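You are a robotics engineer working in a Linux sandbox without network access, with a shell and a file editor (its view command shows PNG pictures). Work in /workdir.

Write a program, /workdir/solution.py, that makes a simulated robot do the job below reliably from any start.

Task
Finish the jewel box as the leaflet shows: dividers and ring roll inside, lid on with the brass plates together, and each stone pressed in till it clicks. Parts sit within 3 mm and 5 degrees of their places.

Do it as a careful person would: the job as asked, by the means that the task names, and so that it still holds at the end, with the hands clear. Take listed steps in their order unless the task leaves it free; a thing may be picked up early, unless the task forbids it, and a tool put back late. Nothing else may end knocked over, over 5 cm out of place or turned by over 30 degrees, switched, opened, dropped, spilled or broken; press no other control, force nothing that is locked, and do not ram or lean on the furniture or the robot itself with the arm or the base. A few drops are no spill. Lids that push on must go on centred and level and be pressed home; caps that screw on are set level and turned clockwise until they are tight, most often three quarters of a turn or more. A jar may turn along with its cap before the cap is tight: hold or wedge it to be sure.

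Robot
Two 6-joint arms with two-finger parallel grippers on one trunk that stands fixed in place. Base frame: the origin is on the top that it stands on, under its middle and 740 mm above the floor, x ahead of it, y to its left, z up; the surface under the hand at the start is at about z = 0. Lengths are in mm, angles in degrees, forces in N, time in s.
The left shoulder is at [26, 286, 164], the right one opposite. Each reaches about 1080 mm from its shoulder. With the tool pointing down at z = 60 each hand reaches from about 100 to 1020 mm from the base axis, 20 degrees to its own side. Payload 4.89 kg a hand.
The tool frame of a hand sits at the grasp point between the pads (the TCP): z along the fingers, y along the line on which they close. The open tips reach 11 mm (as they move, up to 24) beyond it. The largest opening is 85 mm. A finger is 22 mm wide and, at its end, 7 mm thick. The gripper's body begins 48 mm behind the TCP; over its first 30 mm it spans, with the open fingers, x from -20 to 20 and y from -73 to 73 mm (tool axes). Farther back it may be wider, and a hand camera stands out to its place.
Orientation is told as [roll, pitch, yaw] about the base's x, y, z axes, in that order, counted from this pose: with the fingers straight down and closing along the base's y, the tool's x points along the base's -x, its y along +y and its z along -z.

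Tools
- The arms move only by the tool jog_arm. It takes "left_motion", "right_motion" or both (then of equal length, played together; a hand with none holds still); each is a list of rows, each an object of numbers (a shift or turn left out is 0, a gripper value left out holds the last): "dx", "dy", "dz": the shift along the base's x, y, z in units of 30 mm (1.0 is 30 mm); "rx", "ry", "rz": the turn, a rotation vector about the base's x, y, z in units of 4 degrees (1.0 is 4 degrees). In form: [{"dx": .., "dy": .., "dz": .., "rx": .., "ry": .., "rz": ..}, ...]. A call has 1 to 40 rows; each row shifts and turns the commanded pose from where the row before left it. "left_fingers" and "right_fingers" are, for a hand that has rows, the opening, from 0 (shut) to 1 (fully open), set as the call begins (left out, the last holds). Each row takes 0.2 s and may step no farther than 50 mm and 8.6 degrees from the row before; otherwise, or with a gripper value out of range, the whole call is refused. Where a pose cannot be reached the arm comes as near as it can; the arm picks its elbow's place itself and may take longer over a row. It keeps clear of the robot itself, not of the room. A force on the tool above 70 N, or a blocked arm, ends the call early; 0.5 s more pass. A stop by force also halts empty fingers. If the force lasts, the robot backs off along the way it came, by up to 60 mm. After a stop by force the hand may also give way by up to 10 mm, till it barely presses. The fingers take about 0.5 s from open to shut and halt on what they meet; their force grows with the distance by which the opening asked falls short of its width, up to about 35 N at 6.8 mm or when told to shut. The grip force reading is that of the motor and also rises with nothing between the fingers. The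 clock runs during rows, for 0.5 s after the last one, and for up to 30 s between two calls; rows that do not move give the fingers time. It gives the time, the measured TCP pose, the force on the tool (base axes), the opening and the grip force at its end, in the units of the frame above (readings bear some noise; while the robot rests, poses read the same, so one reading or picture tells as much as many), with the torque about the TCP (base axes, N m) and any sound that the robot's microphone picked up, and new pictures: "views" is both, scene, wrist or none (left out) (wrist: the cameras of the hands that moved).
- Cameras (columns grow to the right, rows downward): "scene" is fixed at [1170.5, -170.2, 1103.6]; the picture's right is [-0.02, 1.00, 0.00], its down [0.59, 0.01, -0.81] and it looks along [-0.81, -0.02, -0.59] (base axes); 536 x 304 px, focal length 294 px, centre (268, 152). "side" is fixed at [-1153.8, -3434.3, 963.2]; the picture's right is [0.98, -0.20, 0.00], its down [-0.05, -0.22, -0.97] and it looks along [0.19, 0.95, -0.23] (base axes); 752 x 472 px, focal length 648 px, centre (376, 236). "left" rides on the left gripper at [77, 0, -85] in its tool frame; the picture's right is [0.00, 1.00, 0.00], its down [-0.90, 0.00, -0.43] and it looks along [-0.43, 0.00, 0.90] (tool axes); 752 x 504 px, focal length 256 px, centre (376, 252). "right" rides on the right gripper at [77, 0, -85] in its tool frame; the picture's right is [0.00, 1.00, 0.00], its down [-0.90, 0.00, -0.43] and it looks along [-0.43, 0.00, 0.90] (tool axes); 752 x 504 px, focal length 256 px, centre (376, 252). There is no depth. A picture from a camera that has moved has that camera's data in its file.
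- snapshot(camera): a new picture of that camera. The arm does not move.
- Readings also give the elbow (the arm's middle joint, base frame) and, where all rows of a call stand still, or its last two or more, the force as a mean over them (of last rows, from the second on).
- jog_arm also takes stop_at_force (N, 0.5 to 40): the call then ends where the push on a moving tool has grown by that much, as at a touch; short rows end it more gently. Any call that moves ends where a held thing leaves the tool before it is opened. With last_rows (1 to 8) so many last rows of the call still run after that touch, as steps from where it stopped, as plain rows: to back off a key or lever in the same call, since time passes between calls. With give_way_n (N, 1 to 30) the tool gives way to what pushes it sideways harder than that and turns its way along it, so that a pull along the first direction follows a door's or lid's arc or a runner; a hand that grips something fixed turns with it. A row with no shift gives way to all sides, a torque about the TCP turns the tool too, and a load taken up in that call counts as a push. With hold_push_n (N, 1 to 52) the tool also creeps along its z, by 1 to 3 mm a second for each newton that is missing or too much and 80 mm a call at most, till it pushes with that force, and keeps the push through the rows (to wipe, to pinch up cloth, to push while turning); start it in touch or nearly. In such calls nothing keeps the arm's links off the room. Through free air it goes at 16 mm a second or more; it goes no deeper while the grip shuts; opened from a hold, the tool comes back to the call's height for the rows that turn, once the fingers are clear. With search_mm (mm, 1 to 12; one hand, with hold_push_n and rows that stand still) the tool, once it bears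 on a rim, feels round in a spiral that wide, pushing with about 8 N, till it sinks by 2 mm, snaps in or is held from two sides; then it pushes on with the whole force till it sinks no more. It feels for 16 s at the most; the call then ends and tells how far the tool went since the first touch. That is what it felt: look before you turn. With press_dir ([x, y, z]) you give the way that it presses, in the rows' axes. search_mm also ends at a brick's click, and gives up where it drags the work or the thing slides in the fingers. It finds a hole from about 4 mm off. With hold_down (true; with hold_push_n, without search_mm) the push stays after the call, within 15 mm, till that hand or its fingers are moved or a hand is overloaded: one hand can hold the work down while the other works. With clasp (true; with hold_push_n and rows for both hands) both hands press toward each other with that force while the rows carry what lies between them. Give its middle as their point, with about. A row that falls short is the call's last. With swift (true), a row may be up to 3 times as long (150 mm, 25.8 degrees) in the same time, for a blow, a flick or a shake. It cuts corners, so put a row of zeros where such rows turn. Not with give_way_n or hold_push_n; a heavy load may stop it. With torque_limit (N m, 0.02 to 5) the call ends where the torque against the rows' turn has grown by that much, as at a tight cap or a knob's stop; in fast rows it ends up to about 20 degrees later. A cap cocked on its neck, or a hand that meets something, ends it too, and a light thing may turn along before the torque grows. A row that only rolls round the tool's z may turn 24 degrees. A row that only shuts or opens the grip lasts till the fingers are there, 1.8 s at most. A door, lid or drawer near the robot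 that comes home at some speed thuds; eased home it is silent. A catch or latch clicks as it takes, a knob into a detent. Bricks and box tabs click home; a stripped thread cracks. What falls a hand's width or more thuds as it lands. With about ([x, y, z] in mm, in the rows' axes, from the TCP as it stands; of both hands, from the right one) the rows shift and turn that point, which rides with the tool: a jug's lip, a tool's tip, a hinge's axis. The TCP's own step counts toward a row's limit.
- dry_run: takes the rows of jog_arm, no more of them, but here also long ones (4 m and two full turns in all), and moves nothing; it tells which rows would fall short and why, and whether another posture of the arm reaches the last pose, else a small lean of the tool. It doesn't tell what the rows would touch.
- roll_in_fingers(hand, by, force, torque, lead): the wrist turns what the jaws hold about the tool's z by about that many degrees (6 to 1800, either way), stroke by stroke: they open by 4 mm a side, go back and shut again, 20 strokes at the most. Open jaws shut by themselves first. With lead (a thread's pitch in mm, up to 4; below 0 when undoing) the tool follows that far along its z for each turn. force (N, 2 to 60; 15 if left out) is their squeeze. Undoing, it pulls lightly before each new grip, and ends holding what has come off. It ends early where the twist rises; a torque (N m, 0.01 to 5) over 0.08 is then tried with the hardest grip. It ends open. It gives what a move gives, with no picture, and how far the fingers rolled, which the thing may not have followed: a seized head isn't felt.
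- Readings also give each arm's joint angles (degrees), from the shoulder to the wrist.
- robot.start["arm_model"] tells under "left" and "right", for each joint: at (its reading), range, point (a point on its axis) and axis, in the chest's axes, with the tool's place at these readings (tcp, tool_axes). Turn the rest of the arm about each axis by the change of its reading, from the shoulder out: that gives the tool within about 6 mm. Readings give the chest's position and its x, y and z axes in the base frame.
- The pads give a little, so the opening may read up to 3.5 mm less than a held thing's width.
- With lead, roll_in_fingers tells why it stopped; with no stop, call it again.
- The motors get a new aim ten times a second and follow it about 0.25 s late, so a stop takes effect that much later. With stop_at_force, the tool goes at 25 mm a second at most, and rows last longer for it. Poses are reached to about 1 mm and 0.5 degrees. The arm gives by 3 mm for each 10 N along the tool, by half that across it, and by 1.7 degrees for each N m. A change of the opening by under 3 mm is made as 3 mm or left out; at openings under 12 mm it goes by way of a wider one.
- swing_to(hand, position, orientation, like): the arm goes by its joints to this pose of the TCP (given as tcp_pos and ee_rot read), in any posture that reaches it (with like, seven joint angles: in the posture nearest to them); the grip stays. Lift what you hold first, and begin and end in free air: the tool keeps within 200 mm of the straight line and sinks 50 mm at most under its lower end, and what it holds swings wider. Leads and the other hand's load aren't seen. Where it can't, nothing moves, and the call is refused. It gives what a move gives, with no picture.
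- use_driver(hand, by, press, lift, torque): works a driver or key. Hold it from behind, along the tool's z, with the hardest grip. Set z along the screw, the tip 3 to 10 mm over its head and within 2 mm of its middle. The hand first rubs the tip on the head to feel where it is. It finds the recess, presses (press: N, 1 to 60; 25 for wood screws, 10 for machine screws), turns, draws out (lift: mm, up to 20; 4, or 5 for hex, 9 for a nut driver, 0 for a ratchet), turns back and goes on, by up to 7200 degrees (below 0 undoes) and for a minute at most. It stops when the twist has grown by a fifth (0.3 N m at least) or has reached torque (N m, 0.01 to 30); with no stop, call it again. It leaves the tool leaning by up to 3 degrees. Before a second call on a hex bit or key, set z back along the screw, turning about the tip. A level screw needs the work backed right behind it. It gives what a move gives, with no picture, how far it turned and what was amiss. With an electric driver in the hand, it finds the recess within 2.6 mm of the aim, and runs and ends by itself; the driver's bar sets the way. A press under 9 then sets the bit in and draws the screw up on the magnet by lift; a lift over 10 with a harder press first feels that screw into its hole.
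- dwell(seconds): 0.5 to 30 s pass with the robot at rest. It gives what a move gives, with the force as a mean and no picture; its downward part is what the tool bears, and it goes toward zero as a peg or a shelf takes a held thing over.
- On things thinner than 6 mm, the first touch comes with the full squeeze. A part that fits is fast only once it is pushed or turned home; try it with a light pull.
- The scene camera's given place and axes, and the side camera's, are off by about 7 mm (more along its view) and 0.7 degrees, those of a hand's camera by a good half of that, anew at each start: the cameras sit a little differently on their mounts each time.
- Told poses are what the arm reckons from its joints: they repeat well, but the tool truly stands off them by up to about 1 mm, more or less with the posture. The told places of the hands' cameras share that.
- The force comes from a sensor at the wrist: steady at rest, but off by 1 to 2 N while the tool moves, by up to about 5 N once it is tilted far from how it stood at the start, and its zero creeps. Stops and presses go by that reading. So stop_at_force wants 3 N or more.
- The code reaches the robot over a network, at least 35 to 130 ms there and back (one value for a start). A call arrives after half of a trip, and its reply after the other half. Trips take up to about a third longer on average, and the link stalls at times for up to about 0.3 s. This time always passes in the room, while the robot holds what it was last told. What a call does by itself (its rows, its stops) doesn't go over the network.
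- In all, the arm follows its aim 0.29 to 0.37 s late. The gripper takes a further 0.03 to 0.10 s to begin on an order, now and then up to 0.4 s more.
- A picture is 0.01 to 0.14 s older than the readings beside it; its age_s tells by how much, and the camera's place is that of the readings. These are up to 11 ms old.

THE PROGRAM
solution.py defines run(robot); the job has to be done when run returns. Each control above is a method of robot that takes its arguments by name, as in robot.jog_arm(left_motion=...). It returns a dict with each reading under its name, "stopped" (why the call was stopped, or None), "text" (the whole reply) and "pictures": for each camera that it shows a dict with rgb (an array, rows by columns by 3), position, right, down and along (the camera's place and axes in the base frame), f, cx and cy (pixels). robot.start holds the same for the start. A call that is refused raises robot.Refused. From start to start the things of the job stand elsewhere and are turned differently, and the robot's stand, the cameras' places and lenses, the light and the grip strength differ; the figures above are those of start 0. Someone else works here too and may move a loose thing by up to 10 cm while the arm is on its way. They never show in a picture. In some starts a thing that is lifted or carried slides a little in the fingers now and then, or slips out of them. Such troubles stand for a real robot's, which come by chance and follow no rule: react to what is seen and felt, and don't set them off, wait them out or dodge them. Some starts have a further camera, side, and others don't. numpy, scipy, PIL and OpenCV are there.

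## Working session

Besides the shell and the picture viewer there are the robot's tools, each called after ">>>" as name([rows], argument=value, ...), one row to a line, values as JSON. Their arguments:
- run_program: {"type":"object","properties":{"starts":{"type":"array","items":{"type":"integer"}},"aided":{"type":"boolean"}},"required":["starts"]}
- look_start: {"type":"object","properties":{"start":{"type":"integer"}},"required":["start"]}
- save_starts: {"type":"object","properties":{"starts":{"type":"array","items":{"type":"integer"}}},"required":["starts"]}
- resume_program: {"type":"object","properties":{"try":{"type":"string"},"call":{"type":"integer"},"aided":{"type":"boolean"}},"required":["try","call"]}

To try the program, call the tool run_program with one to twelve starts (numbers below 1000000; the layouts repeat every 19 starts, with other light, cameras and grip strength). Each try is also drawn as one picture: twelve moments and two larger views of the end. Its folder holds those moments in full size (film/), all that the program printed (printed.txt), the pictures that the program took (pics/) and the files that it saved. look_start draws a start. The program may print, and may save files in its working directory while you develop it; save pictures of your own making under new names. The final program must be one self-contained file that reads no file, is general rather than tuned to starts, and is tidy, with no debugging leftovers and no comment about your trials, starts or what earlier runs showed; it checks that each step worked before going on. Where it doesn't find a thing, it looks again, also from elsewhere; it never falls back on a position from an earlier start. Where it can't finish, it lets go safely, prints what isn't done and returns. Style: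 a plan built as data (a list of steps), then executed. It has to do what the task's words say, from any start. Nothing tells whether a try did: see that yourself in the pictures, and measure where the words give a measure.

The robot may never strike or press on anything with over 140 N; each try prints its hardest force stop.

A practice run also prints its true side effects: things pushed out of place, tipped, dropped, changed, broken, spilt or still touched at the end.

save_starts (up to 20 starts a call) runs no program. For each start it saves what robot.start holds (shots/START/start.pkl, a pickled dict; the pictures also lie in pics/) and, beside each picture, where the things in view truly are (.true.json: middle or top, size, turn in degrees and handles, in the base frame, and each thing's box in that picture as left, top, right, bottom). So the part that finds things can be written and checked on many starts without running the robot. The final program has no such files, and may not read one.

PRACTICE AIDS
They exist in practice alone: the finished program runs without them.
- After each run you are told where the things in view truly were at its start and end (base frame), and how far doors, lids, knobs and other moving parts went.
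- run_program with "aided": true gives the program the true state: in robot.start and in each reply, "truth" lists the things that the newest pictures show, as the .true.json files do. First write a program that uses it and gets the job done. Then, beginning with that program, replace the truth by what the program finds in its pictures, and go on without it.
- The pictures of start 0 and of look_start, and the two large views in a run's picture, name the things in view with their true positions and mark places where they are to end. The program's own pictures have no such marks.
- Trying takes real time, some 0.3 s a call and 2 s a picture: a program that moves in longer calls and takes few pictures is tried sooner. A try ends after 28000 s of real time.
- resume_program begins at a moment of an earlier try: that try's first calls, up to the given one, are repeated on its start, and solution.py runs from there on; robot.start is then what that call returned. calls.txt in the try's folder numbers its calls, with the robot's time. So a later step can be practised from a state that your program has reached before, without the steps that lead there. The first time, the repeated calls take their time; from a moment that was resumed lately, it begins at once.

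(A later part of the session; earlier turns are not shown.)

```bash
cd /workdir; cat src/a_geometry.py src/b_things.py src/c_views.py
```

```text
"""Finishes the jewel box: dividers, ring roll, lid and six stones, in the leaflet's order.

Every thing has a small solid model that is found and fitted in the hand cameras' pictures.
PLAN lists where each part belongs.  For each step the robot looks, picks a grip that suits
both ends of the way, carries the part, seats it by touch and looks again to see that it sits.
Lengths are in mm and angles in degrees; a pose is a 4 x 4 matrix in the base frame.
"""
from collections import namedtuple
from functools import cached_property, lru_cache
from itertools import cycle, product

import cv2
import numpy as np
from numpy.linalg import inv, norm
from scipy.spatial import ConvexHull
from scipy.spatial.transform import Rotation


# ---------------------------------------------------------------- poses

def shift(x=0.0, y=0.0, z=0.0):
    pose = np.eye(4)
    pose[:3, 3] = x, y, z
    return pose


def turn(x=0.0, y=0.0, z=0.0):
    """The pose that turns by this rotation vector."""
    pose = np.eye(4)
    pose[:3, :3] = cv2.Rodrigues(np.radians([x, y, z]))[0]
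    return pose


def turn_of(pose):
    """The rotation vector of a pose."""
    return Rotation.from_matrix(pose[:3, :3]).as_rotvec(degrees=True)


def placed(pose, position):
    """The same orientation at another position."""
    pose = pose.copy()
    pose[:3, 3] = position
    return pose


def apply(pose, points):
    """Points carried by one pose, or by each of a stack of poses."""
    if pose.ndim == 3:
        return points @ pose[:, :3, :3].transpose(0, 2, 1) + pose[:, None, :3, 3]
    return points @ pose[:3, :3].T + pose[:3, 3]


def nudged(pose, change, pivot):
    """The pose shifted by change[:3] and turned by change[3:] about a point of its own."""
    at = apply(pose, np.asarray(pivot, float))
    return shift(*(at + change[:3])) @ turn(*change[3:]) @ shift(*-at) @ pose


def alike(pose, other, distance, angle):
    return norm((pose - other)[:3, 3]) < distance and norm(turn_of(pose @ inv(other))) < angle


def unit(vectors):
    return vectors / np.maximum(norm(vectors, axis=-1, keepdims=True), 1e-9)


def tilt_of(pose):
    return np.degrees(np.arccos(np.clip(pose[2, 2], -1, 1)))


def yaw_of(pose):
    return np.degrees(np.arctan2(pose[1, 0], pose[0, 0]))


def wrapped(angle):
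    return (angle + 180) % 360 - 180


# ---------------------------------------------------------------- solids

class Solid:
    """A convex piece of one stuff."""

    def __init__(self, points, stuff):
        self.hull = ConvexHull(np.asarray(points, float))
        self.stuff = STUFFS.index(stuff)
        self.points = self.hull.points[self.hull.vertices]
        self.planes = np.unique(self.hull.equations.round(5), axis=0)
        self.centre = (self.points.min(0) + self.points.max(0)) / 2
        self.radius = norm(self.points - self.centre, axis=1).max()

    def edges(self, spacing):
        """Short pieces of all edges: rows of (middle, extent, normal, other normal)."""
        hull, rows = self.hull, []
        for face, neighbours in enumerate(hull.neighbors):
            for corner, other in enumerate(neighbours):
                one, two = hull.equations[face, :3], hull.equations[other, :3]
                if other > face and one @ two < 0.9999:
                    a, b = hull.points[np.delete(hull.simplices[face], corner)]
                    count = max(1, round(norm(b - a) / spacing))
                    rows += [(a + (b - a) * (k + 0.5) / count, (b - a) / count, one, two)
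                             for k in range(count)]
        return np.array(rows)

    def skin(self, spacing):
        """Points spread evenly over the surface, and their normals."""
        a, b, c = self.hull.points[self.hull.simplices].transpose(1, 0, 2)
        areas = np.cumsum(norm(np.cross(b - a, c - a), axis=1) / 2)
        marks = np.arange(0.5, areas[-1] / spacing ** 2)
        face = np.searchsorted(areas, marks * spacing ** 2)
        u, v = (marks[:, None] * [0.7548776662, 0.5698402910] % 1).T[..., None]
        u, v = np.where(u + v > 1, (1 - u, 1 - v), (u, v))
        return a[face] + u * (b - a)[face] + v * (c - a)[face], self.hull.equations[face, :3]

    def holds(self, points, margin):
        return (points @ self.planes[:, :3].T + self.planes[:, 3]).max(1) < margin


DIRECTIONS = unit(np.array([way for way in product(range(-2, 3), repeat=3) if max(map(abs, way)) == 2]))
UPRIGHT, UPSIDE_DOWN, ON_FACE, ON_BACK = (0, 0), (180, 0), (90, 0), (-90, 0)
ON_END, ON_OTHER_END = (0, 90), (0, -90)


class Shape:
    """A union of solids.

    It looks the same after any turn about z in `spins`; `rests` are the ways it can lie,
    those first from which it is soonest set upright.
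    """

    def __init__(self, solids, spins=(0,), rests=(UPRIGHT,)):
        self.solids, self.spins, self.rests = solids, spins, rests
        self.stuffs = sorted({solid.stuff for solid in solids})
        self.points = np.vstack([solid.points for solid in solids])
        self.low, self.high = self.points.min(0), self.points.max(0)
        self.centre, self.size = (self.low + self.high) / 2, self.high - self.low
        self.radius = norm(self.points - self.centre, axis=1).max()

    @cached_property
    def edges(self):
        return np.vstack([solid.edges(np.clip(self.radius / 15, 1.5, 4)) for solid in self.solids])

    @cached_property
    def spacing(self):
        return np.sqrt(ConvexHull(self.points).area / 600)

    @cached_property
    def skin(self):
        """Points, normals and stuffs of the outer surface."""
        pieces = []
        for solid in self.solids:
            points, normals = solid.skin(self.spacing)
            outer = np.ones(len(points), bool)
            for other in self.solids:
                outer &= ~other.holds(points + 0.1 * normals, 0)
            pieces.append((points[outer], normals[outer], np.full(outer.sum(), solid.stuff)))
        return [np.concatenate(column) for column in zip(*pieces)]

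    @cached_property
    def unhidden(self):
        """For each of the DIRECTIONS, which points of the skin the shape itself leaves in sight."""
        points, normals, _ = self.skin
        rows = []
        for eye in self.centre + 400 * DIRECTIONS:
            depth = cast([(self, np.eye(4))], eye, unit(points - eye))[0]
            rows.append((depth > norm(points - eye, axis=1) - 2) | (((eye - points) * normals).sum(1) < 0))
        return np.array(rows)


def cast(bodies, eye, rays):
    """Depth, stuff, normal and body number of what unit rays from the eye meet first."""
    depth, normal = np.full(len(rays), np.inf), np.zeros((len(rays), 3))
    stuff, number = np.zeros(len(rays), int), np.full(len(rays), -1)

    def toward(ball, start, directions):
        way = ball.centre - start
        gap = way @ way - ball.radius ** 2
        return directions @ way > (np.sqrt(gap) if gap > 0 else -np.inf)

    for index, (shape, pose) in enumerate(bodies):
        start, local = apply(inv(pose), eye), rays @ pose[:3, :3]
        near = np.flatnonzero(toward(shape, start, local))
        for solid in shape.solids if len(near) else ():
            some = near[toward(solid, start, local[near])]
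            slope = local[some] @ solid.planes[:, :3].T + 1e-12
            reach = -(solid.planes[:, :3] @ start + solid.planes[:, 3]) / slope
            entering = np.where(slope < 0, reach, -np.inf)
            enter, leave = entering.max(1), np.where(slope > 0, reach, np.inf).min(1)
            hit = (enter > 0) & (enter < leave) & (enter < depth[some])
            some = some[hit]
            depth[some], stuff[some], number[some] = enter[hit], solid.stuff, index
            normal[some] = solid.planes[entering[hit].argmax(1), :3] @ pose[:3, :3].T
    return depth, stuff, normal, number


def span(extent):
    return (-extent, extent) if np.isscalar(extent) else extent


def block(x, y, z, stuff):
    """Each extent is a (from, to) pair or a half width."""
    return Solid(list(product(span(x), span(y), span(z))), stuff)


def ellipse(x, y, corners=24):
    angles = np.linspace(0, 2 * np.pi, corners, endpoint=False)
    return np.c_[x * np.cos(angles), y * np.sin(angles)]


def octagon(half, cut):
    corner = np.array([(half, half - cut), (half - cut, half)])
    return np.vstack([corner * signs for signs in product((1, -1), repeat=2)])


def tower(outline, levels, stuff, at=(0, 0)):
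    """An outline stacked up; each level is (scale, height)."""
    return Solid([(*(at + scale * corner), z) for scale, z in levels for corner in outline], stuff)


# ---------------------------------------------------------------- the things

STUFFS = ("table", "board", "paper", "black", "wood", "velvet", "brass", "pine",
          "purple", "teal", "orange", "red", "blue", "joint cap")
CROSSING = -22            # where the dividers cross, along the box
FLOOR, RIM = 8, 42        # heights in the box
LID_FOOT, LID_TOP = 35, 17
CUPS = {"oval": [(55, 0), (-55, 0)], "round": [(27, 32), (-27, 32)],
        "square": [(27, -32), (-27, -32)]}


def box_shape():
    solids = [block(72, 47, (0, FLOOR), "velvet"), block(12, (-55.6, -55), (24, 38), "brass")]
    for side in (1, -1):
        solids += [block(80, (47 * side, 55 * side), (0, RIM), "wood"),
                   block((72 * side, 80 * side), 47, (0, RIM), "wood")]
    return Shape(solids)


def lid_shape():
    outlines = {"oval": ellipse(12.9, 17.9), "round": ellipse(12.4, 12.4),
                "square": octagon(11.6, 3.5)}
    cups = [tower(outlines[kind], [(1, LID_TOP), (1, 21.5)], "brass", at)
            for kind, places in CUPS.items() for at in places]
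    return Shape(cups + [block(71.5, 46.5, (0, 7), "wood"), block(80, 55, (7, 15.5), "wood"),
                         block(78.5, 53.5, (15.5, LID_TOP), "wood"),
                         block(12, (-55.6, -44), (LID_TOP, 18), "brass"),
                         tower(ellipse(5, 5, 16), [(1, LID_TOP), (1, 32)], "brass"),
                         tower(ellipse(10, 10), [(1, 32), (1, 43), (0.7, 46)], "brass")])


def divider_shape(half, notch, bridge):
    return Shape([block((-half, notch - 3.5), 3, (0, 25), "pine"),
                  block((notch - 3.5, notch + 3.5), 3, bridge, "pine"),
                  block((notch + 3.5, half), 3, (0, 25), "pine")],
                 (0,) if notch else (0, 180),
                 [UPRIGHT, ON_END, ON_OTHER_END, ON_FACE, ON_BACK, UPSIDE_DOWN])


def rack_shape():
    return Shape([block(50, 45, (0, 4), "pine")] +
                 [block(50, y, (4, 12), "pine") for y in ((-45, -29.6), 22.4, (29.6, 45))],
                 (0, 180))


def roll_shape():
    ridges = [Solid([(x, middle + y, 18 + z) for x in (-40, 40) for y, z in ellipse(6, 6, 16)],
                    "velvet") for middle in (-12, 0, 12)]
    return Shape([block(40, 18, (0, 18), "velvet")] + ridges, (0, 180),
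                 [UPRIGHT, ON_END, ON_FACE, UPSIDE_DOWN])


def leaflet_shape():
    profile = (-96.5, 0), (50, 265), (53, 265), (-93.5, 0)
    return Shape([Solid([(x, y, z) for x in (-210, 210) for y, z in profile], "paper")])


def dome(band, height):
    """The levels of a stone with a straight band under a rounded top."""
    angles = np.radians([0, 18, 36, 54, 72, 88])
    return [(0.95, 0), (1, 1), *zip(np.cos(angles), band + (height - band) * np.sin(angles))]


def stone_shape(outline, levels, stuff, spin):
    return Shape([tower(outline, levels, stuff)], range(0, 360, spin), [UPRIGHT, ON_END, UPSIDE_DOWN])


SHAPES = {
    "box": box_shape(),
    "lid": lid_shape(),
    "leaflet": leaflet_shape(),
    "rack": rack_shape(),
    "board": Shape([block(90, 60, (0, 6), "board")], (0, 180)),
    "tray": Shape([block(55, 45, (0, 22), "red")], (0, 180)),
    "bead": Shape([tower(ellipse(18, 18), [(0.6, 0), (1, 15), (0.6, 30)], "blue")], range(0, 360, 15)),
    "long divider": divider_shape(71.5, CROSSING, (12.5, 25)),
    "short divider": divider_shape(46.5, 0, (0, 12.5)),
    "ring roll": roll_shape(),
    "oval": stone_shape(ellipse(10.8, 15.8, 32), dome(8.8, 16.8), "purple", 180),
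    "round": stone_shape(ellipse(10.15, 10.15), dome(9.1, 16.4), "teal", 15),
    "square": stone_shape(octagon(9.5, 3.1), [(0.95, 0), (1, 1), (1, 9.5), (0.61, 14)], "orange", 90),
}


def tip_reach(opening):
    """How far the finger tips stand beyond the TCP."""
    return 11.5 + 57.15 * (np.sqrt(1 - ((opening / 2 - 5) / 57.15) ** 2) - 0.755)


@lru_cache(None)
def hand_shape(opening):
    """Fingers, links, body and camera in the tool frame."""
    y, tip = opening / 2, tip_reach(opening)
    solids = [Solid([(*corner, z) for corner in ellipse(38, 38, 12) for z in (-62, -190)], "black"),
              block(20, 40, (-80, -52), "black"), block((30, 100), 16, (-122, -92), "black"),
              block((-58, -20), 22, (-136, -94), "black")]
    for side in (1, -1):
        solids += [block(11, (side * y, side * (y + 7)), (tip - 38, tip), "black"),
                   Solid([(x, side * (y + out), tip - back) for x in (-11, 11) for out, back in
                          ((7, 5), (13, 18), (15, 38), (7, 38))], "black"),
                   Solid([(x * sign, side * across, z) for sign in (1, -1) for x, across, z in
                          ((12, y + 2, tip - 38), (12, y + 15, tip - 38), (19, y + 2, tip - 46),
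                           (14, y + 30, tip - 50), (14, y / 2 + 52, -60), (19, 40, -75),
                           (19, 10, -62))], "black")]
    return Shape(solids)


# ---------------------------------------------------------------- pictures

# Each stuff's colours lie along a line through (brightness, redness, blueness): logarithms,
# taken relative to the table top near by.
COLOURS = {
    "table": [(0.15, 0, 0), (-0.55, 0.02, -0.02)],
    "board": [(-0.45, -0.07, 0.18), (-0.8, -0.07, 0.18)],
    "paper": [(0.25, -0.03, 0.1), (-0.15, -0.04, 0.11)],
    "black": [(-1.0, -0.08, 0.17), (-1.5, -0.04, 0.1), (-2.6, 0, 0.03)],
    "wood": [(-0.5, 0.07, 0.09), (-0.9, 0.21, 0), (-1.3, 0.33, -0.12), (-2.2, 0.62, -0.08),
             (-2.3, 0.3, -0.05)],
    "velvet": [(-0.7, 0.32, 0.2), (-1.05, 0.63, 0.28), (-1.3, 0.8, 0.35), (-1.7, 0.65, 0.17)],
    "brass": [(0.4, 0, -0.15), (0.25, 0.03, -0.35), (-0.55, 0.18, -0.52), (-1.3, 0.26, -0.66)],
    "pine": [(-0.12, 0.12, -0.13), (-0.35, 0.16, -0.18), (-1.1, 0.27, -0.38)],
    "purple": [(-0.1, 0.08, 0.38), (-0.6, 0.3, 0.8), (-0.8, 0.45, 1.0), (-1.5, 0.35, 0.6)],
    "teal": [(-0.07, -0.4, 0.13), (-0.5, -1.1, 0.15), (-1.2, -0.85, 0.05)],
    "orange": [(0.2, 0.19, 0), (-0.1, 0.3, -0.2), (-0.35, 0.38, -0.4), (-0.6, 0.45, -0.8),
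               (-0.85, 0.5, -1.3), (-1.3, 0.52, -0.9)],
    "red": [(-0.25, 0.45, -0.04), (-0.75, 0.9, -0.02), (-1.3, 1.2, -0.1)],
    "blue": [(-0.5, -0.22, 0.4), (-0.9, -0.45, 0.6), (-1.4, -0.55, 0.7)],
    "joint cap": [(0.15, -0.42, 0.33), (-0.3, -0.34, 0.27), (-0.8, -0.28, 0.21)],
}
SHADE = -1.38      # the box's lining is mostly darker than this
GRID_LOW, GRID_STEP, GRID_SIZE = np.array([-3, -1.4, -1.5]), np.array([0.1, 0.02, 0.02]), (38, 140, 140)
MOUNT = shift(76.7, 0, -84.8) @ turn(y=-25.43) @ turn(z=90)    # the camera in the tool frame
WORKTOP = np.array([(-20, -620), (700, 530)])                  # where parts are looked for


@lru_cache(None)
def colour_table():
    """For every colour of a grid, how likely it is of each stuff (0 to 255)."""
    axes = [np.float32(low + step * index)
            for low, step, index in zip(GRID_LOW, GRID_STEP, np.indices(GRID_SIZE, sparse=True))]
    likely = np.zeros((*GRID_SIZE, len(STUFFS)), np.float32)
    for stuff, line in COLOURS.items():
        nearest = np.inf
        for a, b in zip(line, line[1:]):
            for colour in np.linspace(a, b, 7):
                spread = 0.032 + 0.09 * norm(colour[1:]) + 0.02 * max(0, -colour[0] - 0.8)
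                off = sum(((axis - float(middle)) / float(width)) ** 2
                          for axis, middle, width in zip(axes, colour, (0.2, spread, spread)))
                nearest = np.minimum(nearest, off)
        likely[..., STUFFS.index(stuff)] = (1 + nearest / 6) ** -5
    likely *= 255.9 / (likely.sum(-1, keepdims=True) + 0.002)
    return likely.astype(np.uint8).reshape(-1, len(STUFFS))


def tones(rgb):
    """Brightness, redness and blueness."""
    logs = np.log(rgb.astype(np.float32) + 6)
    return np.dstack([logs.mean(2), logs[..., 0] - logs[..., 1], logs[..., 2] - logs[..., 1]])


def on_worktop(points):
    return ((points[..., :2] > WORKTOP[0]) & (points[..., :2] < WORKTOP[1])).all(-1)


class View:
    """A picture of a hand camera.

    `lens` corrects the camera's told place by a shift and a turn.  It is shared by all views
    of that camera and gets better as they are fitted.
    """

    def __init__(self, picture, lens, opening):
        self.rgb, self.lens, self.focus = picture["rgb"], lens, float(picture["f"])
        self.size = np.array(self.rgb.shape[1::-1])
        self.middle = np.array([picture["cx"], picture["cy"]]) - 0.5
        self.told = shift(*picture["position"])
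        axes = np.array([picture["right"], picture["down"], picture["along"]]).T
        self.told[:3, :3] = Rotation.from_matrix(axes).as_matrix()
        self.tool = self.told @ inv(MOUNT)
        self.hand = (hand_shape(round(opening)), self.tool)
        self.layers = {}

    def camera(self, lens=None):
        lens = self.lens if lens is None else lens
        return self.told @ shift(*lens[:3]) @ turn(*lens[3:])

    @property
    def eye(self):
        return apply(self.told, self.lens[:3])

    def project(self, points, lens=None):
        pose = self.camera(lens)
        local = (points - pose[:3, 3]) @ pose[:3, :3]
        return local[..., :2] / np.maximum(local[..., 2:], 1e-3) * self.focus + self.middle

    def rays(self, pixels):
        local = np.c_[(pixels - self.middle) / self.focus, np.ones(len(pixels))]
        return unit(local) @ self.camera()[:3, :3].T

    def lattice(self, step):
        """The pixels of every step-th row and column."""
        columns, rows = (np.arange(0, size, step) for size in self.size)
        return np.dstack(np.meshgrid(columns, rows))

    def on_level(self, pixels, height):
        """Where these pixels' rays meet a level plane."""
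        rays = self.rays(pixels)
        return self.eye + rays * (height - self.eye[2]) / np.minimum(rays[:, 2:], -1e-3)

    def inside(self, pixels, margin=0):
        return ((pixels >= margin) & (pixels <= self.size - 1 - margin)).all(-1)

    @cached_property
    def smooth(self):
        return cv2.GaussianBlur(self.rgb.astype(np.float32), (0, 0), 0.7)

    def white(self):
        """The table's own colour across the picture, carried on under what covers it."""
        lattice = self.lattice(8)
        small = tones(cv2.resize(self.rgb, lattice.shape[1::-1], interpolation=cv2.INTER_AREA))
        ground = self.on_level(lattice.reshape(-1, 2) + 3.5, 0).reshape(*lattice.shape[:2], 3)
        top = on_worktop(ground) & (np.hypot(small[..., 1], small[..., 2] + 0.07) < 0.13)
        if top.sum() < 50:
            return np.float32([5.1, 0, -0.07])
        bright = small[top & (small[..., 0] > np.percentile(small[top, 0], 80) - 0.45)]
        warm = bright[bright[:, 2] < np.percentile(bright[:, 2], 20) + 0.05]
        white = np.broadcast_to(np.median(warm, 0), small.shape)
        for blur in (9, 6, 5):
            off = small - white
            table = on_worktop(ground) & (off[..., 0] > -0.35) & (norm(off[..., 1:], axis=2) < 0.06)
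            weight = table.astype(np.float32)
            white = ((cv2.GaussianBlur(small * weight[..., None], (0, 0), blur) + 0.02 * white) /
                     (cv2.GaussianBlur(weight, (0, 0), blur)[..., None] + 0.02))
        return cv2.resize(white, tuple(self.size))

    @cached_property
    def colours(self):
        """Brightness, redness and blueness relative to the table."""
        return tones(self.smooth) - self.white()

    @cached_property
    def shares(self):
        """For each pixel, how likely it shows each stuff (0 to 255).

        A stone's glints count as stone, and what is printed on paper as paper too.
        """
        cell = np.rint((self.colours - GRID_LOW) / GRID_STEP).astype(int)
        shares = colour_table()[np.ravel_multi_index(cell.transpose(2, 0, 1), GRID_SIZE, "clip")]
        for stuff in map(STUFFS.index, ("purple", "teal", "orange")):
            filled = np.zeros(shares.shape[:2], np.uint8)
            for outline in outlines(shares[..., stuff] > 153, 10):
                cv2.fillConvexPoly(filled, cv2.convexHull(outline), 1)
            shares[cv2.erode(filled, np.ones((3, 3))) > 0] = 255 * np.eye(len(STUFFS))[stuff]
        paper = STUFFS.index("paper")
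        sheets = cv2.morphologyEx(np.uint8(shares[..., paper] > 127), cv2.MORPH_OPEN, np.ones((3, 3)))
        shares[..., paper] = np.maximum(
            shares[..., paper], cv2.drawContours(0 * sheets, outlines(sheets, 2000), -1, 255, -1))
        return shares

    def vote(self, stuffs):
        """For each pixel, 1 if it surely shows one of these stuffs and -1 if it surely does not."""
        return self.shares[..., stuffs].sum(2, dtype=np.float32) / 127.5 - 1

    def drawn(self, bodies):
        """Depth and stuff of the hand and these bodies, drawn coarsely and a little too wide."""
        lattice = self.lattice(3)
        depth = np.full(lattice.shape[:2], 1e5, np.float32)
        stuff = np.zeros(lattice.shape[:2], np.uint8)
        for shape, pose in [self.hand, *bodies]:
            key = id(shape), pose.round(2).tobytes(), self.lens.round().tobytes()
            if key not in self.layers:
                own, stuffs, _, _ = cast([(shape, pose)], self.eye, self.rays(lattice.reshape(-1, 2) + 1))
                own = np.minimum(own, 1e5).astype(np.float32).reshape(depth.shape)
                stuffs = stuffs.astype(np.uint8).reshape(depth.shape)
                wider = np.ones((3, 3))
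                self.layers[key] = (cv2.erode(own, wider),
                                    np.where(own < 1e5, stuffs, cv2.dilate(stuffs, wider)))
            own, stuffs = self.layers[key]
            depth, stuff = np.minimum(depth, own), np.where(own < depth, stuffs, stuff)
        return [cv2.resize(image, tuple(self.size), interpolation=cv2.INTER_NEAREST)
                for image in (depth, stuff)]


def sample(image, pixels):
    """The image's values at a 2-D array of pixels."""
    return cv2.remap(image, pixels.astype(np.float32), None, cv2.INTER_LINEAR,
                     borderMode=cv2.BORDER_REPLICATE)


def outlines(mask, least):
    """The outlines of a mask's patches of at least so many pixels."""
    found = cv2.findContours(mask.astype(np.uint8), cv2.RETR_EXTERNAL, cv2.CHAIN_APPROX_SIMPLE)[0]
    return [outline for outline in found if cv2.contourArea(outline) >= least]
```

```bash
cd /workdir; cat src/d_fit.py src/e_scene.py
```

```text
# ---------------------------------------------------------------- fitting shapes to pictures

class Evidence:
    """How well the colours in some views speak for a shape here or there, among known bodies.

    Lenient evidence takes any colour for the shape's but that of what it might lie on.
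    """

    def __init__(self, shape, views, others, lenient=False):
        self.shape, self.maps = shape, []
        ground = [stuff for stuff in map(STUFFS.index, ("table", "board")) if stuff not in shape.stuffs]
        for view in views:
            depth, behind = view.drawn(others)
            gains = {}
            for stuff in shape.stuffs:
                gain = view.vote([stuff])
                explained = (behind == stuff) | (behind == STUFFS.index("paper"))
                gains[stuff] = np.where(explained, np.minimum(gain, 0), gain)
                if STUFFS[stuff] == "velvet":       # the box's lining lies in the shade, the roll less so
                    lighter = np.clip((view.colours[..., 0] - SHADE) / 0.15, -1, 1)
                    gains[stuff] = np.where(behind == stuff, np.minimum(gain, lighter), gains[stuff])
            if lenient:
                gains = dict.fromkeys(gains, -view.vote(ground))
            self.maps.append((view, depth, gains))

    @staticmethod
    def _in_sight(view, depth, x, y, z):
        """Columns, rows and distances of points in the camera's frame, and whether they show."""
        distance, scale = np.sqrt(x * x + y * y + z * z), view.focus / np.maximum(z, 1)
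        column, row = x * scale + float(view.middle[0]), y * scale + float(view.middle[1])
        return column, row, distance, distance < cv2.remap(depth, column, row, cv2.INTER_NEAREST) + 6

    def at(self, points):
        """For a 2-D array of points, how surely the views show the shape's colours there."""
        total, count = 0, 0.5
        for view, depth, gains in self.maps:
            local = apply(inv(view.camera()), points).astype(np.float32)
            column, row, _, seen = self._in_sight(view, depth, *local.transpose(2, 0, 1))
            best = np.maximum.reduce(list(gains.values()))
            total = total + seen * cv2.remap(best, column, row, cv2.INTER_LINEAR)
            count = count + seen
        return total / count

    def rate(self, poses):
        """For each pose: the area that agrees less the area that does not, the area seen, and all."""
        skin, normals, stuffs = self.shape.skin
        score = area = whole = 0
        for view, depth, gains in self.maps:
            local = (inv(view.camera()) @ poses)[:, :3].transpose(1, 0, 2).astype(np.float32)
            column, row, distance, seen = self._in_sight(
                view, depth, *(local[..., :3] @ np.float32(skin.T) + local[..., 3:]))
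            eye = inv(poses)[:, :3] @ np.r_[view.eye, 1]
            facing = np.maximum(eye @ normals.T - (skin * normals).sum(1), 0) / distance ** 3
            facing *= self.shape.unhidden[((eye - self.shape.centre) @ DIRECTIONS.T).argmax(1)]
            whole, facing = whole + facing.sum(1) / len(self.maps), facing * seen
            area = area + facing.sum(1)
            for stuff, gain in gains.items():
                score = score + (facing * cv2.remap(gain, column, row, cv2.INTER_LINEAR)) @ (stuffs == stuff)
        return score, area, whole

    def agreement(self, pose, only=None):
        """Like rate, but for one pose and pixel by pixel: agreeing less other pixels, and all."""
        score = area = 0
        for view, depth, gains in self.maps:
            if only not in (None, view):
                continue
            corners = view.project(apply(pose, self.shape.points))
            step = 1 + int(self.shape.radius / 45)
            low, high = np.clip([corners.min(0) // step * step, corners.max(0)], 0, view.size - 1)
            pixels = np.mgrid[int(low[0]):int(high[0]):step, int(low[1]):int(high[1]):step]
            column, row = pixels.reshape(2, -1)
            own, stuffs, _, _ = cast([(self.shape, pose)], view.eye, view.rays(np.c_[column, row]))
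            seen = own < depth[row, column] + 6
            area += seen.sum() * step ** 2
            score += sum(gain[row, column] @ (seen & (stuffs == stuff))
                         for stuff, gain in gains.items()) * step ** 2
        return score, area

    def climb(self, pose, spread, rounds=6):
        """The best pose near this one, by sampling ever closer around the best."""
        chance, spread = np.random.default_rng(0), np.array(spread, float)
        middle = np.zeros(6)
        for _ in range(rounds):
            changes = np.vstack([middle, middle + spread * chance.normal(size=(79, 6))])
            poses = np.array([nudged(pose, change, self.shape.centre) for change in changes])
            score = self.rate(poses)[0]
            best = np.argsort(-score)[:8]
            middle, spread = changes[best].mean(0), 0.3 * spread + 0.7 * changes[best].std(0)
        return poses[best[0]], score[best[0]]


CREASE = 0.91      # faces whose normals agree less than this show an edge between them
Edges = namedtuple("Edges", "view points pixels across length before after")


def expected_edges(view, shape, pose, others, outline_only=False):
    """The shape's edges that the view should show, with the stuff on either side."""
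    point, along, one, two = shape.edges.transpose(1, 0, 2)
    way = apply(inv(pose), view.eye) - point
    sees_one, sees_two = (one * way).sum(1) > 0, (two * way).sum(1) > 0
    sharp = (sees_one != sees_two) | (sees_one & ((one * two).sum(1) < CREASE))
    point, along = point[sharp], along[sharp]
    world = apply(pose, point)
    pixels = view.project(world)
    step = view.project(apply(pose, point + along)) - pixels
    across = unit(step) @ [[0, 1], [-1, 0]]
    bodies = [(shape, pose), view.hand, *others]
    offsets = np.array([0, -0.3, 0.3, -3, 3])[:, None, None]
    hits = cast(bodies, view.eye, view.rays((pixels + offsets * across).reshape(-1, 2)))
    depth, stuff, normal, number = (hit.reshape(5, len(point), *hit.shape[1:]) for hit in hits)
    depth = np.minimum(depth, 1e5)
    shows = ((stuff[1] != stuff[2]) | ((normal[1] * normal[2]).sum(1) < CREASE) |
             (abs(depth[1] - depth[2]) > 4))
    keep = (shows & view.inside(pixels, 8) & (depth[0] > norm(world - view.eye, axis=1) - 1) &
            (number[1:3] == 0).any(0) & (number != 1).all(0))
    if outline_only:
        keep &= (number[1:3] != 0).any(0)
    return Edges(view, point[keep], pixels[keep], across[keep], norm(step[keep], axis=1),
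                 stuff[1, keep], stuff[2, keep])


def found_edges(edges, reach):
    """How far off each expected edge the likeliest true one lies, and how clear it is (0 to 1)."""
    view, count = edges.view, len(edges.points)
    if not count:
        return np.zeros(0), np.zeros(0)
    steps = np.arange(-np.ceil(reach) - 2, np.ceil(reach) + 2.1, 0.5)
    line = edges.pixels[:, None] + steps[:, None] * edges.across[:, None]
    along = (edges.across @ [[0, 1], [-1, 0]])[:, None]
    colours = np.mean([sample(view.smooth, line + k * along) for k in (-1, 0, 1)], 0)
    slope = norm(colours[:, 6:-2] - colours[:, 2:-6], axis=2)
    level = colours[:, 4:-4].mean(2)
    clear = slope / (slope + 0.08 * level + 4)
    cell = np.clip(np.rint(line), 0, view.size - 1).astype(int)
    side = (view.shares[cell[..., 1], cell[..., 0], edges.before[:, None]] / 255 -
            view.shares[cell[..., 1], cell[..., 0], edges.after[:, None]] / 255)
    fitting = np.clip(side[:, :-8] - side[:, 8:], -1, 1)
    steps = steps[4:-4]
    merit = np.sqrt(slope) * clear * (1.3 + fitting) * np.exp(-0.5 * (steps / reach) ** 2)
    merit[:, 1:-1] *= (slope[:, 1:-1] >= slope[:, :-2]) & (slope[:, 1:-1] >= slope[:, 2:])
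    row, peak = np.arange(count), 1 + merit[:, 1:-1].argmax(1)
    a, b, c = (slope[row, peak + k] for k in (-1, 0, 1))
    offset = steps[peak] + 0.25 * np.clip((a - c) / np.minimum(a - 2 * b + c, -1e-6), -1, 1)
    return offset, clear[row, peak] * (merit[row, peak] > 0) * (fitting[row, peak] > -0.5)


def edge_support(shape, pose, views, others):
    """The length of expected edge that is there less the length that is not, and all of it."""
    support = total = 0
    for view in views:
        edges = expected_edges(view, shape, pose, others)
        offset, clear = found_edges(edges, 2)
        support += (np.minimum(1.3 * clear, 1) * np.exp(-0.5 * (offset / 0.7) ** 2) - 0.35) @ edges.length
        total += edges.length.sum()
    return support, total


LEVEL = (20, 20, 0.01, 0.01, 0.01, 10)     # how far a pose may be off: shifts and turns
NEARLY_LEVEL = (20, 20, 0.15, 0.05, 0.05, 10)
SLIGHT = (1, 1, 0.01, 0.01, 0.01, 0.5)
FREE = (20, 20, 10, 10, 10, 10)
LENS_PLAY = np.array([4, 4, 6, 0.5, 0.5, 0.5])


def fit(bodies, views, others, play, reaches=(4, 2.5, 1.5), frame=np.eye(4), calibrate=False):
    """The poses at which the bodies' edges best meet those in the views.

    `play` is taken along the axes of `frame`.  With `calibrate` the views' lens is fitted too.
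    Edges are sought within each of `reaches` (pixels) in turn, from afar only the outline.
    """
    axes, lens = frame[:3, :3], views[0].lens
    scale = np.r_[np.tile(play, len(bodies)), LENS_PLAY if calibrate else []]
    state = np.r_[np.zeros(6 * len(bodies)), lens if calibrate else []]

    def poses_of(values):
        return [nudged(pose, np.r_[axes @ change[:3], axes @ change[3:]], shape.centre)
                for (shape, pose), change in zip(bodies, values[:6 * len(bodies)].reshape(-1, 6))]

    def misses(values):
        poses, trial = poses_of(values), values[-6:] if calibrate else None
        return np.concatenate([((edges.view.project(apply(poses[index], edges.points), trial) -
                                 edges.pixels) * edges.across).sum(1) - offset
                               for index, edges, offset, _ in seen])

    for reach in reaches:
        now = [(shape, pose) for (shape, _), pose in zip(bodies, poses_of(state))]
        seen = []
        for (index, body), view in product(enumerate(now), views):
            edges = expected_edges(view, *body, now[:index] + now[index + 1:] + others, reach > 5)
            seen.append((index, edges, *found_edges(edges, reach)))
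        trust = np.concatenate([clear ** 2 * edges.length / 3 for _, edges, _, clear in seen])
        start = state
        base = misses(start)
        slopes = np.array([(misses(start + 0.01 * step) - base) / 0.01 for step in np.eye(len(state))]).T
        for width in np.geomspace(reach, reach / 4, 6):
            weight = trust / (1 + ((base + slopes @ (state - start)) / width) ** 2) ** 2
            weighted = slopes.T * weight
            state = np.linalg.solve(weighted @ slopes + np.diag(scale ** -2),
                                    weighted @ (slopes @ start - base))
        if calibrate:
            lens[:] = state[-6:]
    return poses_of(state)


# ---------------------------------------------------------------- what lies where

class Thing:
    """A thing on the table.  Its pose is None while unknown; one that rides on a base moves with it."""

    def __init__(self, kind):
        self.kind, self.name, self.shape = kind, kind + " stone" * (kind in CUPS), SHAPES[kind]
        self.base = self.own_pose = self.last_pose = None
        self.level = None if kind in HOLDS else 0     # what it stands on, unless that may be anything
        self.missing = False                          # lost, and not yet looked for
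        self.taken_from = []                          # the poses in which it has been picked up

    @property
    def pose(self):
        if self.base is None:
            return self.own_pose
        return None if self.base.pose is None else self.base.pose @ self.own_pose

    @pose.setter
    def pose(self, pose):
        self.own_pose = pose if self.base is None else inv(self.base.pose) @ pose

    @property
    def body(self):
        return self.shape, self.pose

    @property
    def centre(self):
        return apply(self.pose, self.shape.centre)

    @property
    def root(self):
        return self if self.base is None else self.base.root

    def ground(self, others):
        return Terrain(others) if self.level is None else Terrain([], self.level)

    def ride_on(self, base):
        pose, self.base = self.pose, base
        self.pose = pose

    @property
    def last_seen(self):
        return apply(self.last_pose, self.shape.centre)

    def lose(self):
        if self.pose is not None:
            self.last_pose, self.missing = self.pose, True
        self.base = self.own_pose = None


class Terrain:
    """The height of whatever stands on each spot of the table."""

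    ORIGIN, SIZE = np.array([-200, -750]), (1500, 1100)

    def __init__(self, bodies, level=0):
        self.height = np.full(self.SIZE, level, np.float32)
        self.widened = {0: self.height}
        for shape, pose in bodies:
            for solid in shape.solids:
                self._add(apply(pose, solid.points), solid.planes[:, :3] @ pose[:3, :3].T)

    def _add(self, points, normals):
        corners = points[:, :2] - self.ORIGIN
        low = np.clip(np.floor(corners.min(0)), 0, self.SIZE[::-1]).astype(int)
        high = np.clip(np.ceil(corners.max(0)) + 1, 0, self.SIZE[::-1]).astype(int)
        patch = self.height[low[1]:high[1], low[0]:high[0]]
        if not patch.size:
            return
        top = np.zeros(patch.shape, np.float32)
        cv2.fillConvexPoly(top, cv2.convexHull(np.rint(corners - low).astype(np.int32)),
                           float(points[:, 2].max()))
        x, y = (np.arange(a, b) + origin for a, b, origin in zip(low, high, self.ORIGIN))
        for normal in normals[normals[:, 2] > 0.1]:
            plane = (points @ normal).max() - normal[0] * x - normal[1] * y[:, None]
            top = np.minimum(top, plane / normal[2] + 0.5)
        np.maximum(patch, top, out=patch)

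    def under(self, points, margin=0):
        """The greatest height within `margin` of each point; the least, if that is negative."""
        step = 1 + abs(margin) // 6
        if margin not in self.widened:
            coarse = cv2.dilate(self.height, np.ones((step, step)))[::step, ::step]
            disc = cv2.getStructuringElement(cv2.MORPH_ELLIPSE, (2 * (abs(margin) // step) + 1,) * 2)
            self.widened[margin] = (cv2.dilate if margin > 0 else cv2.erode)(coarse, disc)
        column, row = (((points[..., k] - self.ORIGIN[k]) / step + 0.5).astype(int) for k in (0, 1))
        heights = self.widened[margin]
        return heights.ravel()[np.ravel_multi_index((row, column), heights.shape, "clip")]

    def gap(self, points, margin=0):
        """How far the lowest of each set of points stays above what is under it."""
        return (points[..., 2] - self.under(points, margin)).min(-1)


def resting(shape, rest, yaw, spot):
    """The pose of a shape that lies in this way with its middle over a spot of a level surface."""
    pose = turn(z=yaw) @ turn(*rest) @ shift(*-shape.centre)
    return shift(spot[0], spot[1], spot[2] - apply(pose, shape.points)[:, 2].min()) @ pose


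def yaws_of(shape, rest, step):
    """The turns about the vertical that make a difference to a shape lying in this way."""
    return range(0, 360 // len(shape.spins) if rest in (UPRIGHT, UPSIDE_DOWN) else 360, step)


def mismatch(shape, pose, target):
    """The distance and the angle between two poses of a shape, its symmetry allowed for."""
    angle = min(norm(turn_of(pose @ turn(z=spin) @ inv(target))) for spin in shape.spins)
    if len(shape.spins) > 4:
        angle = tilt_of(inv(target) @ pose)
    return norm(apply(pose, shape.centre) - apply(target, shape.centre)), angle


Trial = namedtuple("Trial", "merit quality play pose")


class Scene:
    """All things, and the ways to find them in views."""

    def __init__(self, things):
        self.things = things
        self.mirages = []      # kinds and places at which a closer look showed nothing

    def riders(self, thing):
        return [other for other in self.things if other.root is thing and other is not thing]

    def doubt(self, thing):
        """Gives up a thing's place, and distrusts that place from now on."""
        if thing.pose is not None:
            self.mirages.append((thing.kind, thing.centre))
        thing.lose()

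    def bodies(self, *left_out):
        return [thing.body for thing in self.things
                if thing.pose is not None and thing not in left_out]

    def casing(self, thing):
        """The terrain of box and lid, in or on which only a dropped part can lie."""
        return Terrain([other.body for other in self.things
                        if other.kind in ("box", "lid") and other is not thing and other.pose is not None])

    def spots(self, thing, evidence, terrain, near, reach):
        """Places on top of the terrain where the views show the thing's colours."""
        shape = thing.shape
        low, high = WORKTOP if near is None else np.clip(near[:2] + [[-reach], [reach]], *WORKTOP)
        ground = np.dstack(np.meshgrid(np.arange(low[0], high[0], 3), np.arange(low[1], high[1], 3), [0]))
        possible = True if thing.taken_from else self.casing(thing).under(ground) == 0
        width, spots = np.sort(shape.size)[1], []
        for margin in (0, 12):
            ground[..., 2] = terrain.under(ground, margin)
            likely = np.maximum(evidence.at(ground + [0, 0, shape.size.min() * 0.6]), 0) * possible
            likely = cv2.GaussianBlur(likely, (0, 0), width / 12 + 0.5)
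            for _ in range(int(6 + shape.radius / 4)):
                row, column = np.unravel_index(likely.argmax(), likely.shape)
                spot = ground[row, column].copy()
                if likely[row, column] > 0.12 and all(norm(spot - other) > 5 for other in spots):
                    spots.append(spot)
                cv2.circle(likely, (int(column), int(row)), int(2 + width / 14), 0, -1)
        return spots

    def find(self, thing, views, near=None, reach=170):
        """Searches the views for a thing, roughly; tells whether it is there."""
        shape, others = thing.shape, self.bodies(thing)
        evidence, casing, trials = Evidence(shape, views, others), self.casing(thing), []
        for spot in self.spots(thing, evidence, thing.ground(others), near, reach):
            doubted = any(kind == thing.kind and norm(place - spot) < 30 for kind, place in self.mirages)
            doubted |= thing.kind == "ring roll" and casing.under(spot) > 0     # it looks like the lining
            for rest in shape.rests:
                worth = (1 if rest == UPRIGHT else 0.9) * (0.3 if doubted else 1)
                poses = np.array([resting(shape, rest, yaw, spot) for yaw in yaws_of(shape, rest, 15)])
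                score, seen, _ = evidence.rate(poses)
                promise = worth * (score + 0.3 * seen)
                trials += [(promise[k], worth, poses[k]) for k in np.argsort(-promise)[:2]]
        trials.sort(key=lambda trial: -trial[0])
        best, stray = (0, None), 3 + shape.radius / 7
        for _, worth, pose in trials[:6]:
            pose, score = evidence.climb(pose, (stray, stray, 0, 0, 0, 10), 8)
            best = max(best, (worth * score, pose), key=lambda trial: trial[0])
        pose = best[1]
        if pose is None:
            return False
        score, seen, whole = (value[0] for value in evidence.rate(pose[None]))
        if seen < 0.4 * whole or score < (0.1 if thing.kind in CUPS and len(views) > 2 else 0.3) * seen:
            return False
        if thing.level is not None and thing.last_pose is not None:    # shoved, but not turned about
            if abs(wrapped(yaw_of(pose) - yaw_of(thing.last_pose))) > 90:
                pose = nudged(pose, [0, 0, 0, 0, 0, 180], shape.centre)
        thing.pose, thing.missing = pose, False
        return True

    def settle(self, thing, views):
        """Fits a roughly known thing in every way it may lie and keeps the best.

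        Gives how well that fits (0 to 1) and its lead over any other way of lying.
        """
        shape, others = thing.shape, self.bodies(thing)
        evidence, terrain, trials = Evidence(shape, views, others), thing.ground(others), []
        middle = thing.centre

        def likeliest(rest, levels):
            poses = np.array([resting(shape, rest, yaw, (*middle[:2], level))
                              for level in levels for yaw in yaws_of(shape, rest, 10)])
            return poses[evidence.rate(poses)[0].argmax()]

        def starts(rest):
            """Rough poses: flat on the ground and, where that is uneven, aslant at any height."""
            low, stray = min(terrain.under(middle), middle[2]), 2 + shape.radius / 12
            pose, _ = evidence.climb(likeliest(rest, [low]), (3, 3, 0, 0, 0, 5), 4)
            yield LEVEL, pose
            if np.ptp(terrain.under(apply(pose, shape.skin[0]), 3)) > 2:
                pose = likeliest(rest, np.arange(low, terrain.under(middle, int(shape.radius)) + 1, 6))
                for spread in ((stray, stray, stray, 12, 12, 5), (3, 3, 3, 8, 8, 3)):
                    pose, _ = evidence.climb(pose, spread, 8)
                yield FREE, pose

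        def marks(pose):
            """Agreeing pixels, all pixels and edge support; each view may be a little off by itself."""
            for view in views:
                own = fit([(shape, pose)], [view], others, SLIGHT, (2.5, 1.5))[0]
                yield *evidence.agreement(own, view), edge_support(shape, own, [view], others)[0]

        def weigh(play, pose, flip, reaches=()):
            pose = pose @ shift(*shape.centre) @ turn(*flip) @ shift(*-shape.centre)
            pose = fit([(shape, pose)], views, others, play, (*reaches, 4, 2.5, 1.5))[0]
            skin = apply(pose, shape.skin[0])
            afloat = max(terrain.gap(skin, 2), -terrain.gap(skin, -3), 1) - 1
            colour, area, support = np.sum(list(marks(pose)), 0)
            merit = colour + 3 * support - (0.02 * (play is FREE) + 0.06 * afloat) * max(area, 500)
            trials.append(Trial(merit, colour / max(area, 1), play, pose))
            trials.sort(key=lambda trial: -trial.merit)

        for rest in shape.rests:
            ends = (0, 180) if len(shape.spins) == 1 or rest not in (UPRIGHT, UPSIDE_DOWN) else (0,)
            for (play, pose), end in product(starts(rest), ends):
                weigh(play, pose, end * turn(*rest)[2, :3])
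        if trials[0].play is FREE:
            for flip in ((0, 0, 0), (180, 0, 0), (0, 180, 0)):
                weigh(FREE, trials[0].pose, flip, (10, 7, 5))
        best = trials[0]
        thing.pose = fit([(shape, best.pose)], views, others, best.play, (2.5, 1.5, 1.5))[0]
        rivals = [trial.merit for trial in trials if mismatch(shape, trial.pose, best.pose)[1] > 40]
        return best.quality, best.merit - max(rivals, default=-np.inf)

    def refind(self, thing, view):
        self.doubt(thing)
        self.find(thing, [view], thing.last_seen)

    def follow(self, thing, view):
        """Checks a thing against a new view, and searches for it if its place is bare."""
        if not view.inside(view.project(thing.centre), 10) or thing.kind == "leaflet":
            return
        evidence = Evidence(thing.shape, [view], self.bodies(thing, *self.riders(thing)), lenient=True)
        score, seen, whole = (value[0] for value in evidence.rate(thing.pose[None]))
        if seen > 0.6 * whole and score < 0:
            self.refind(thing, view)
```

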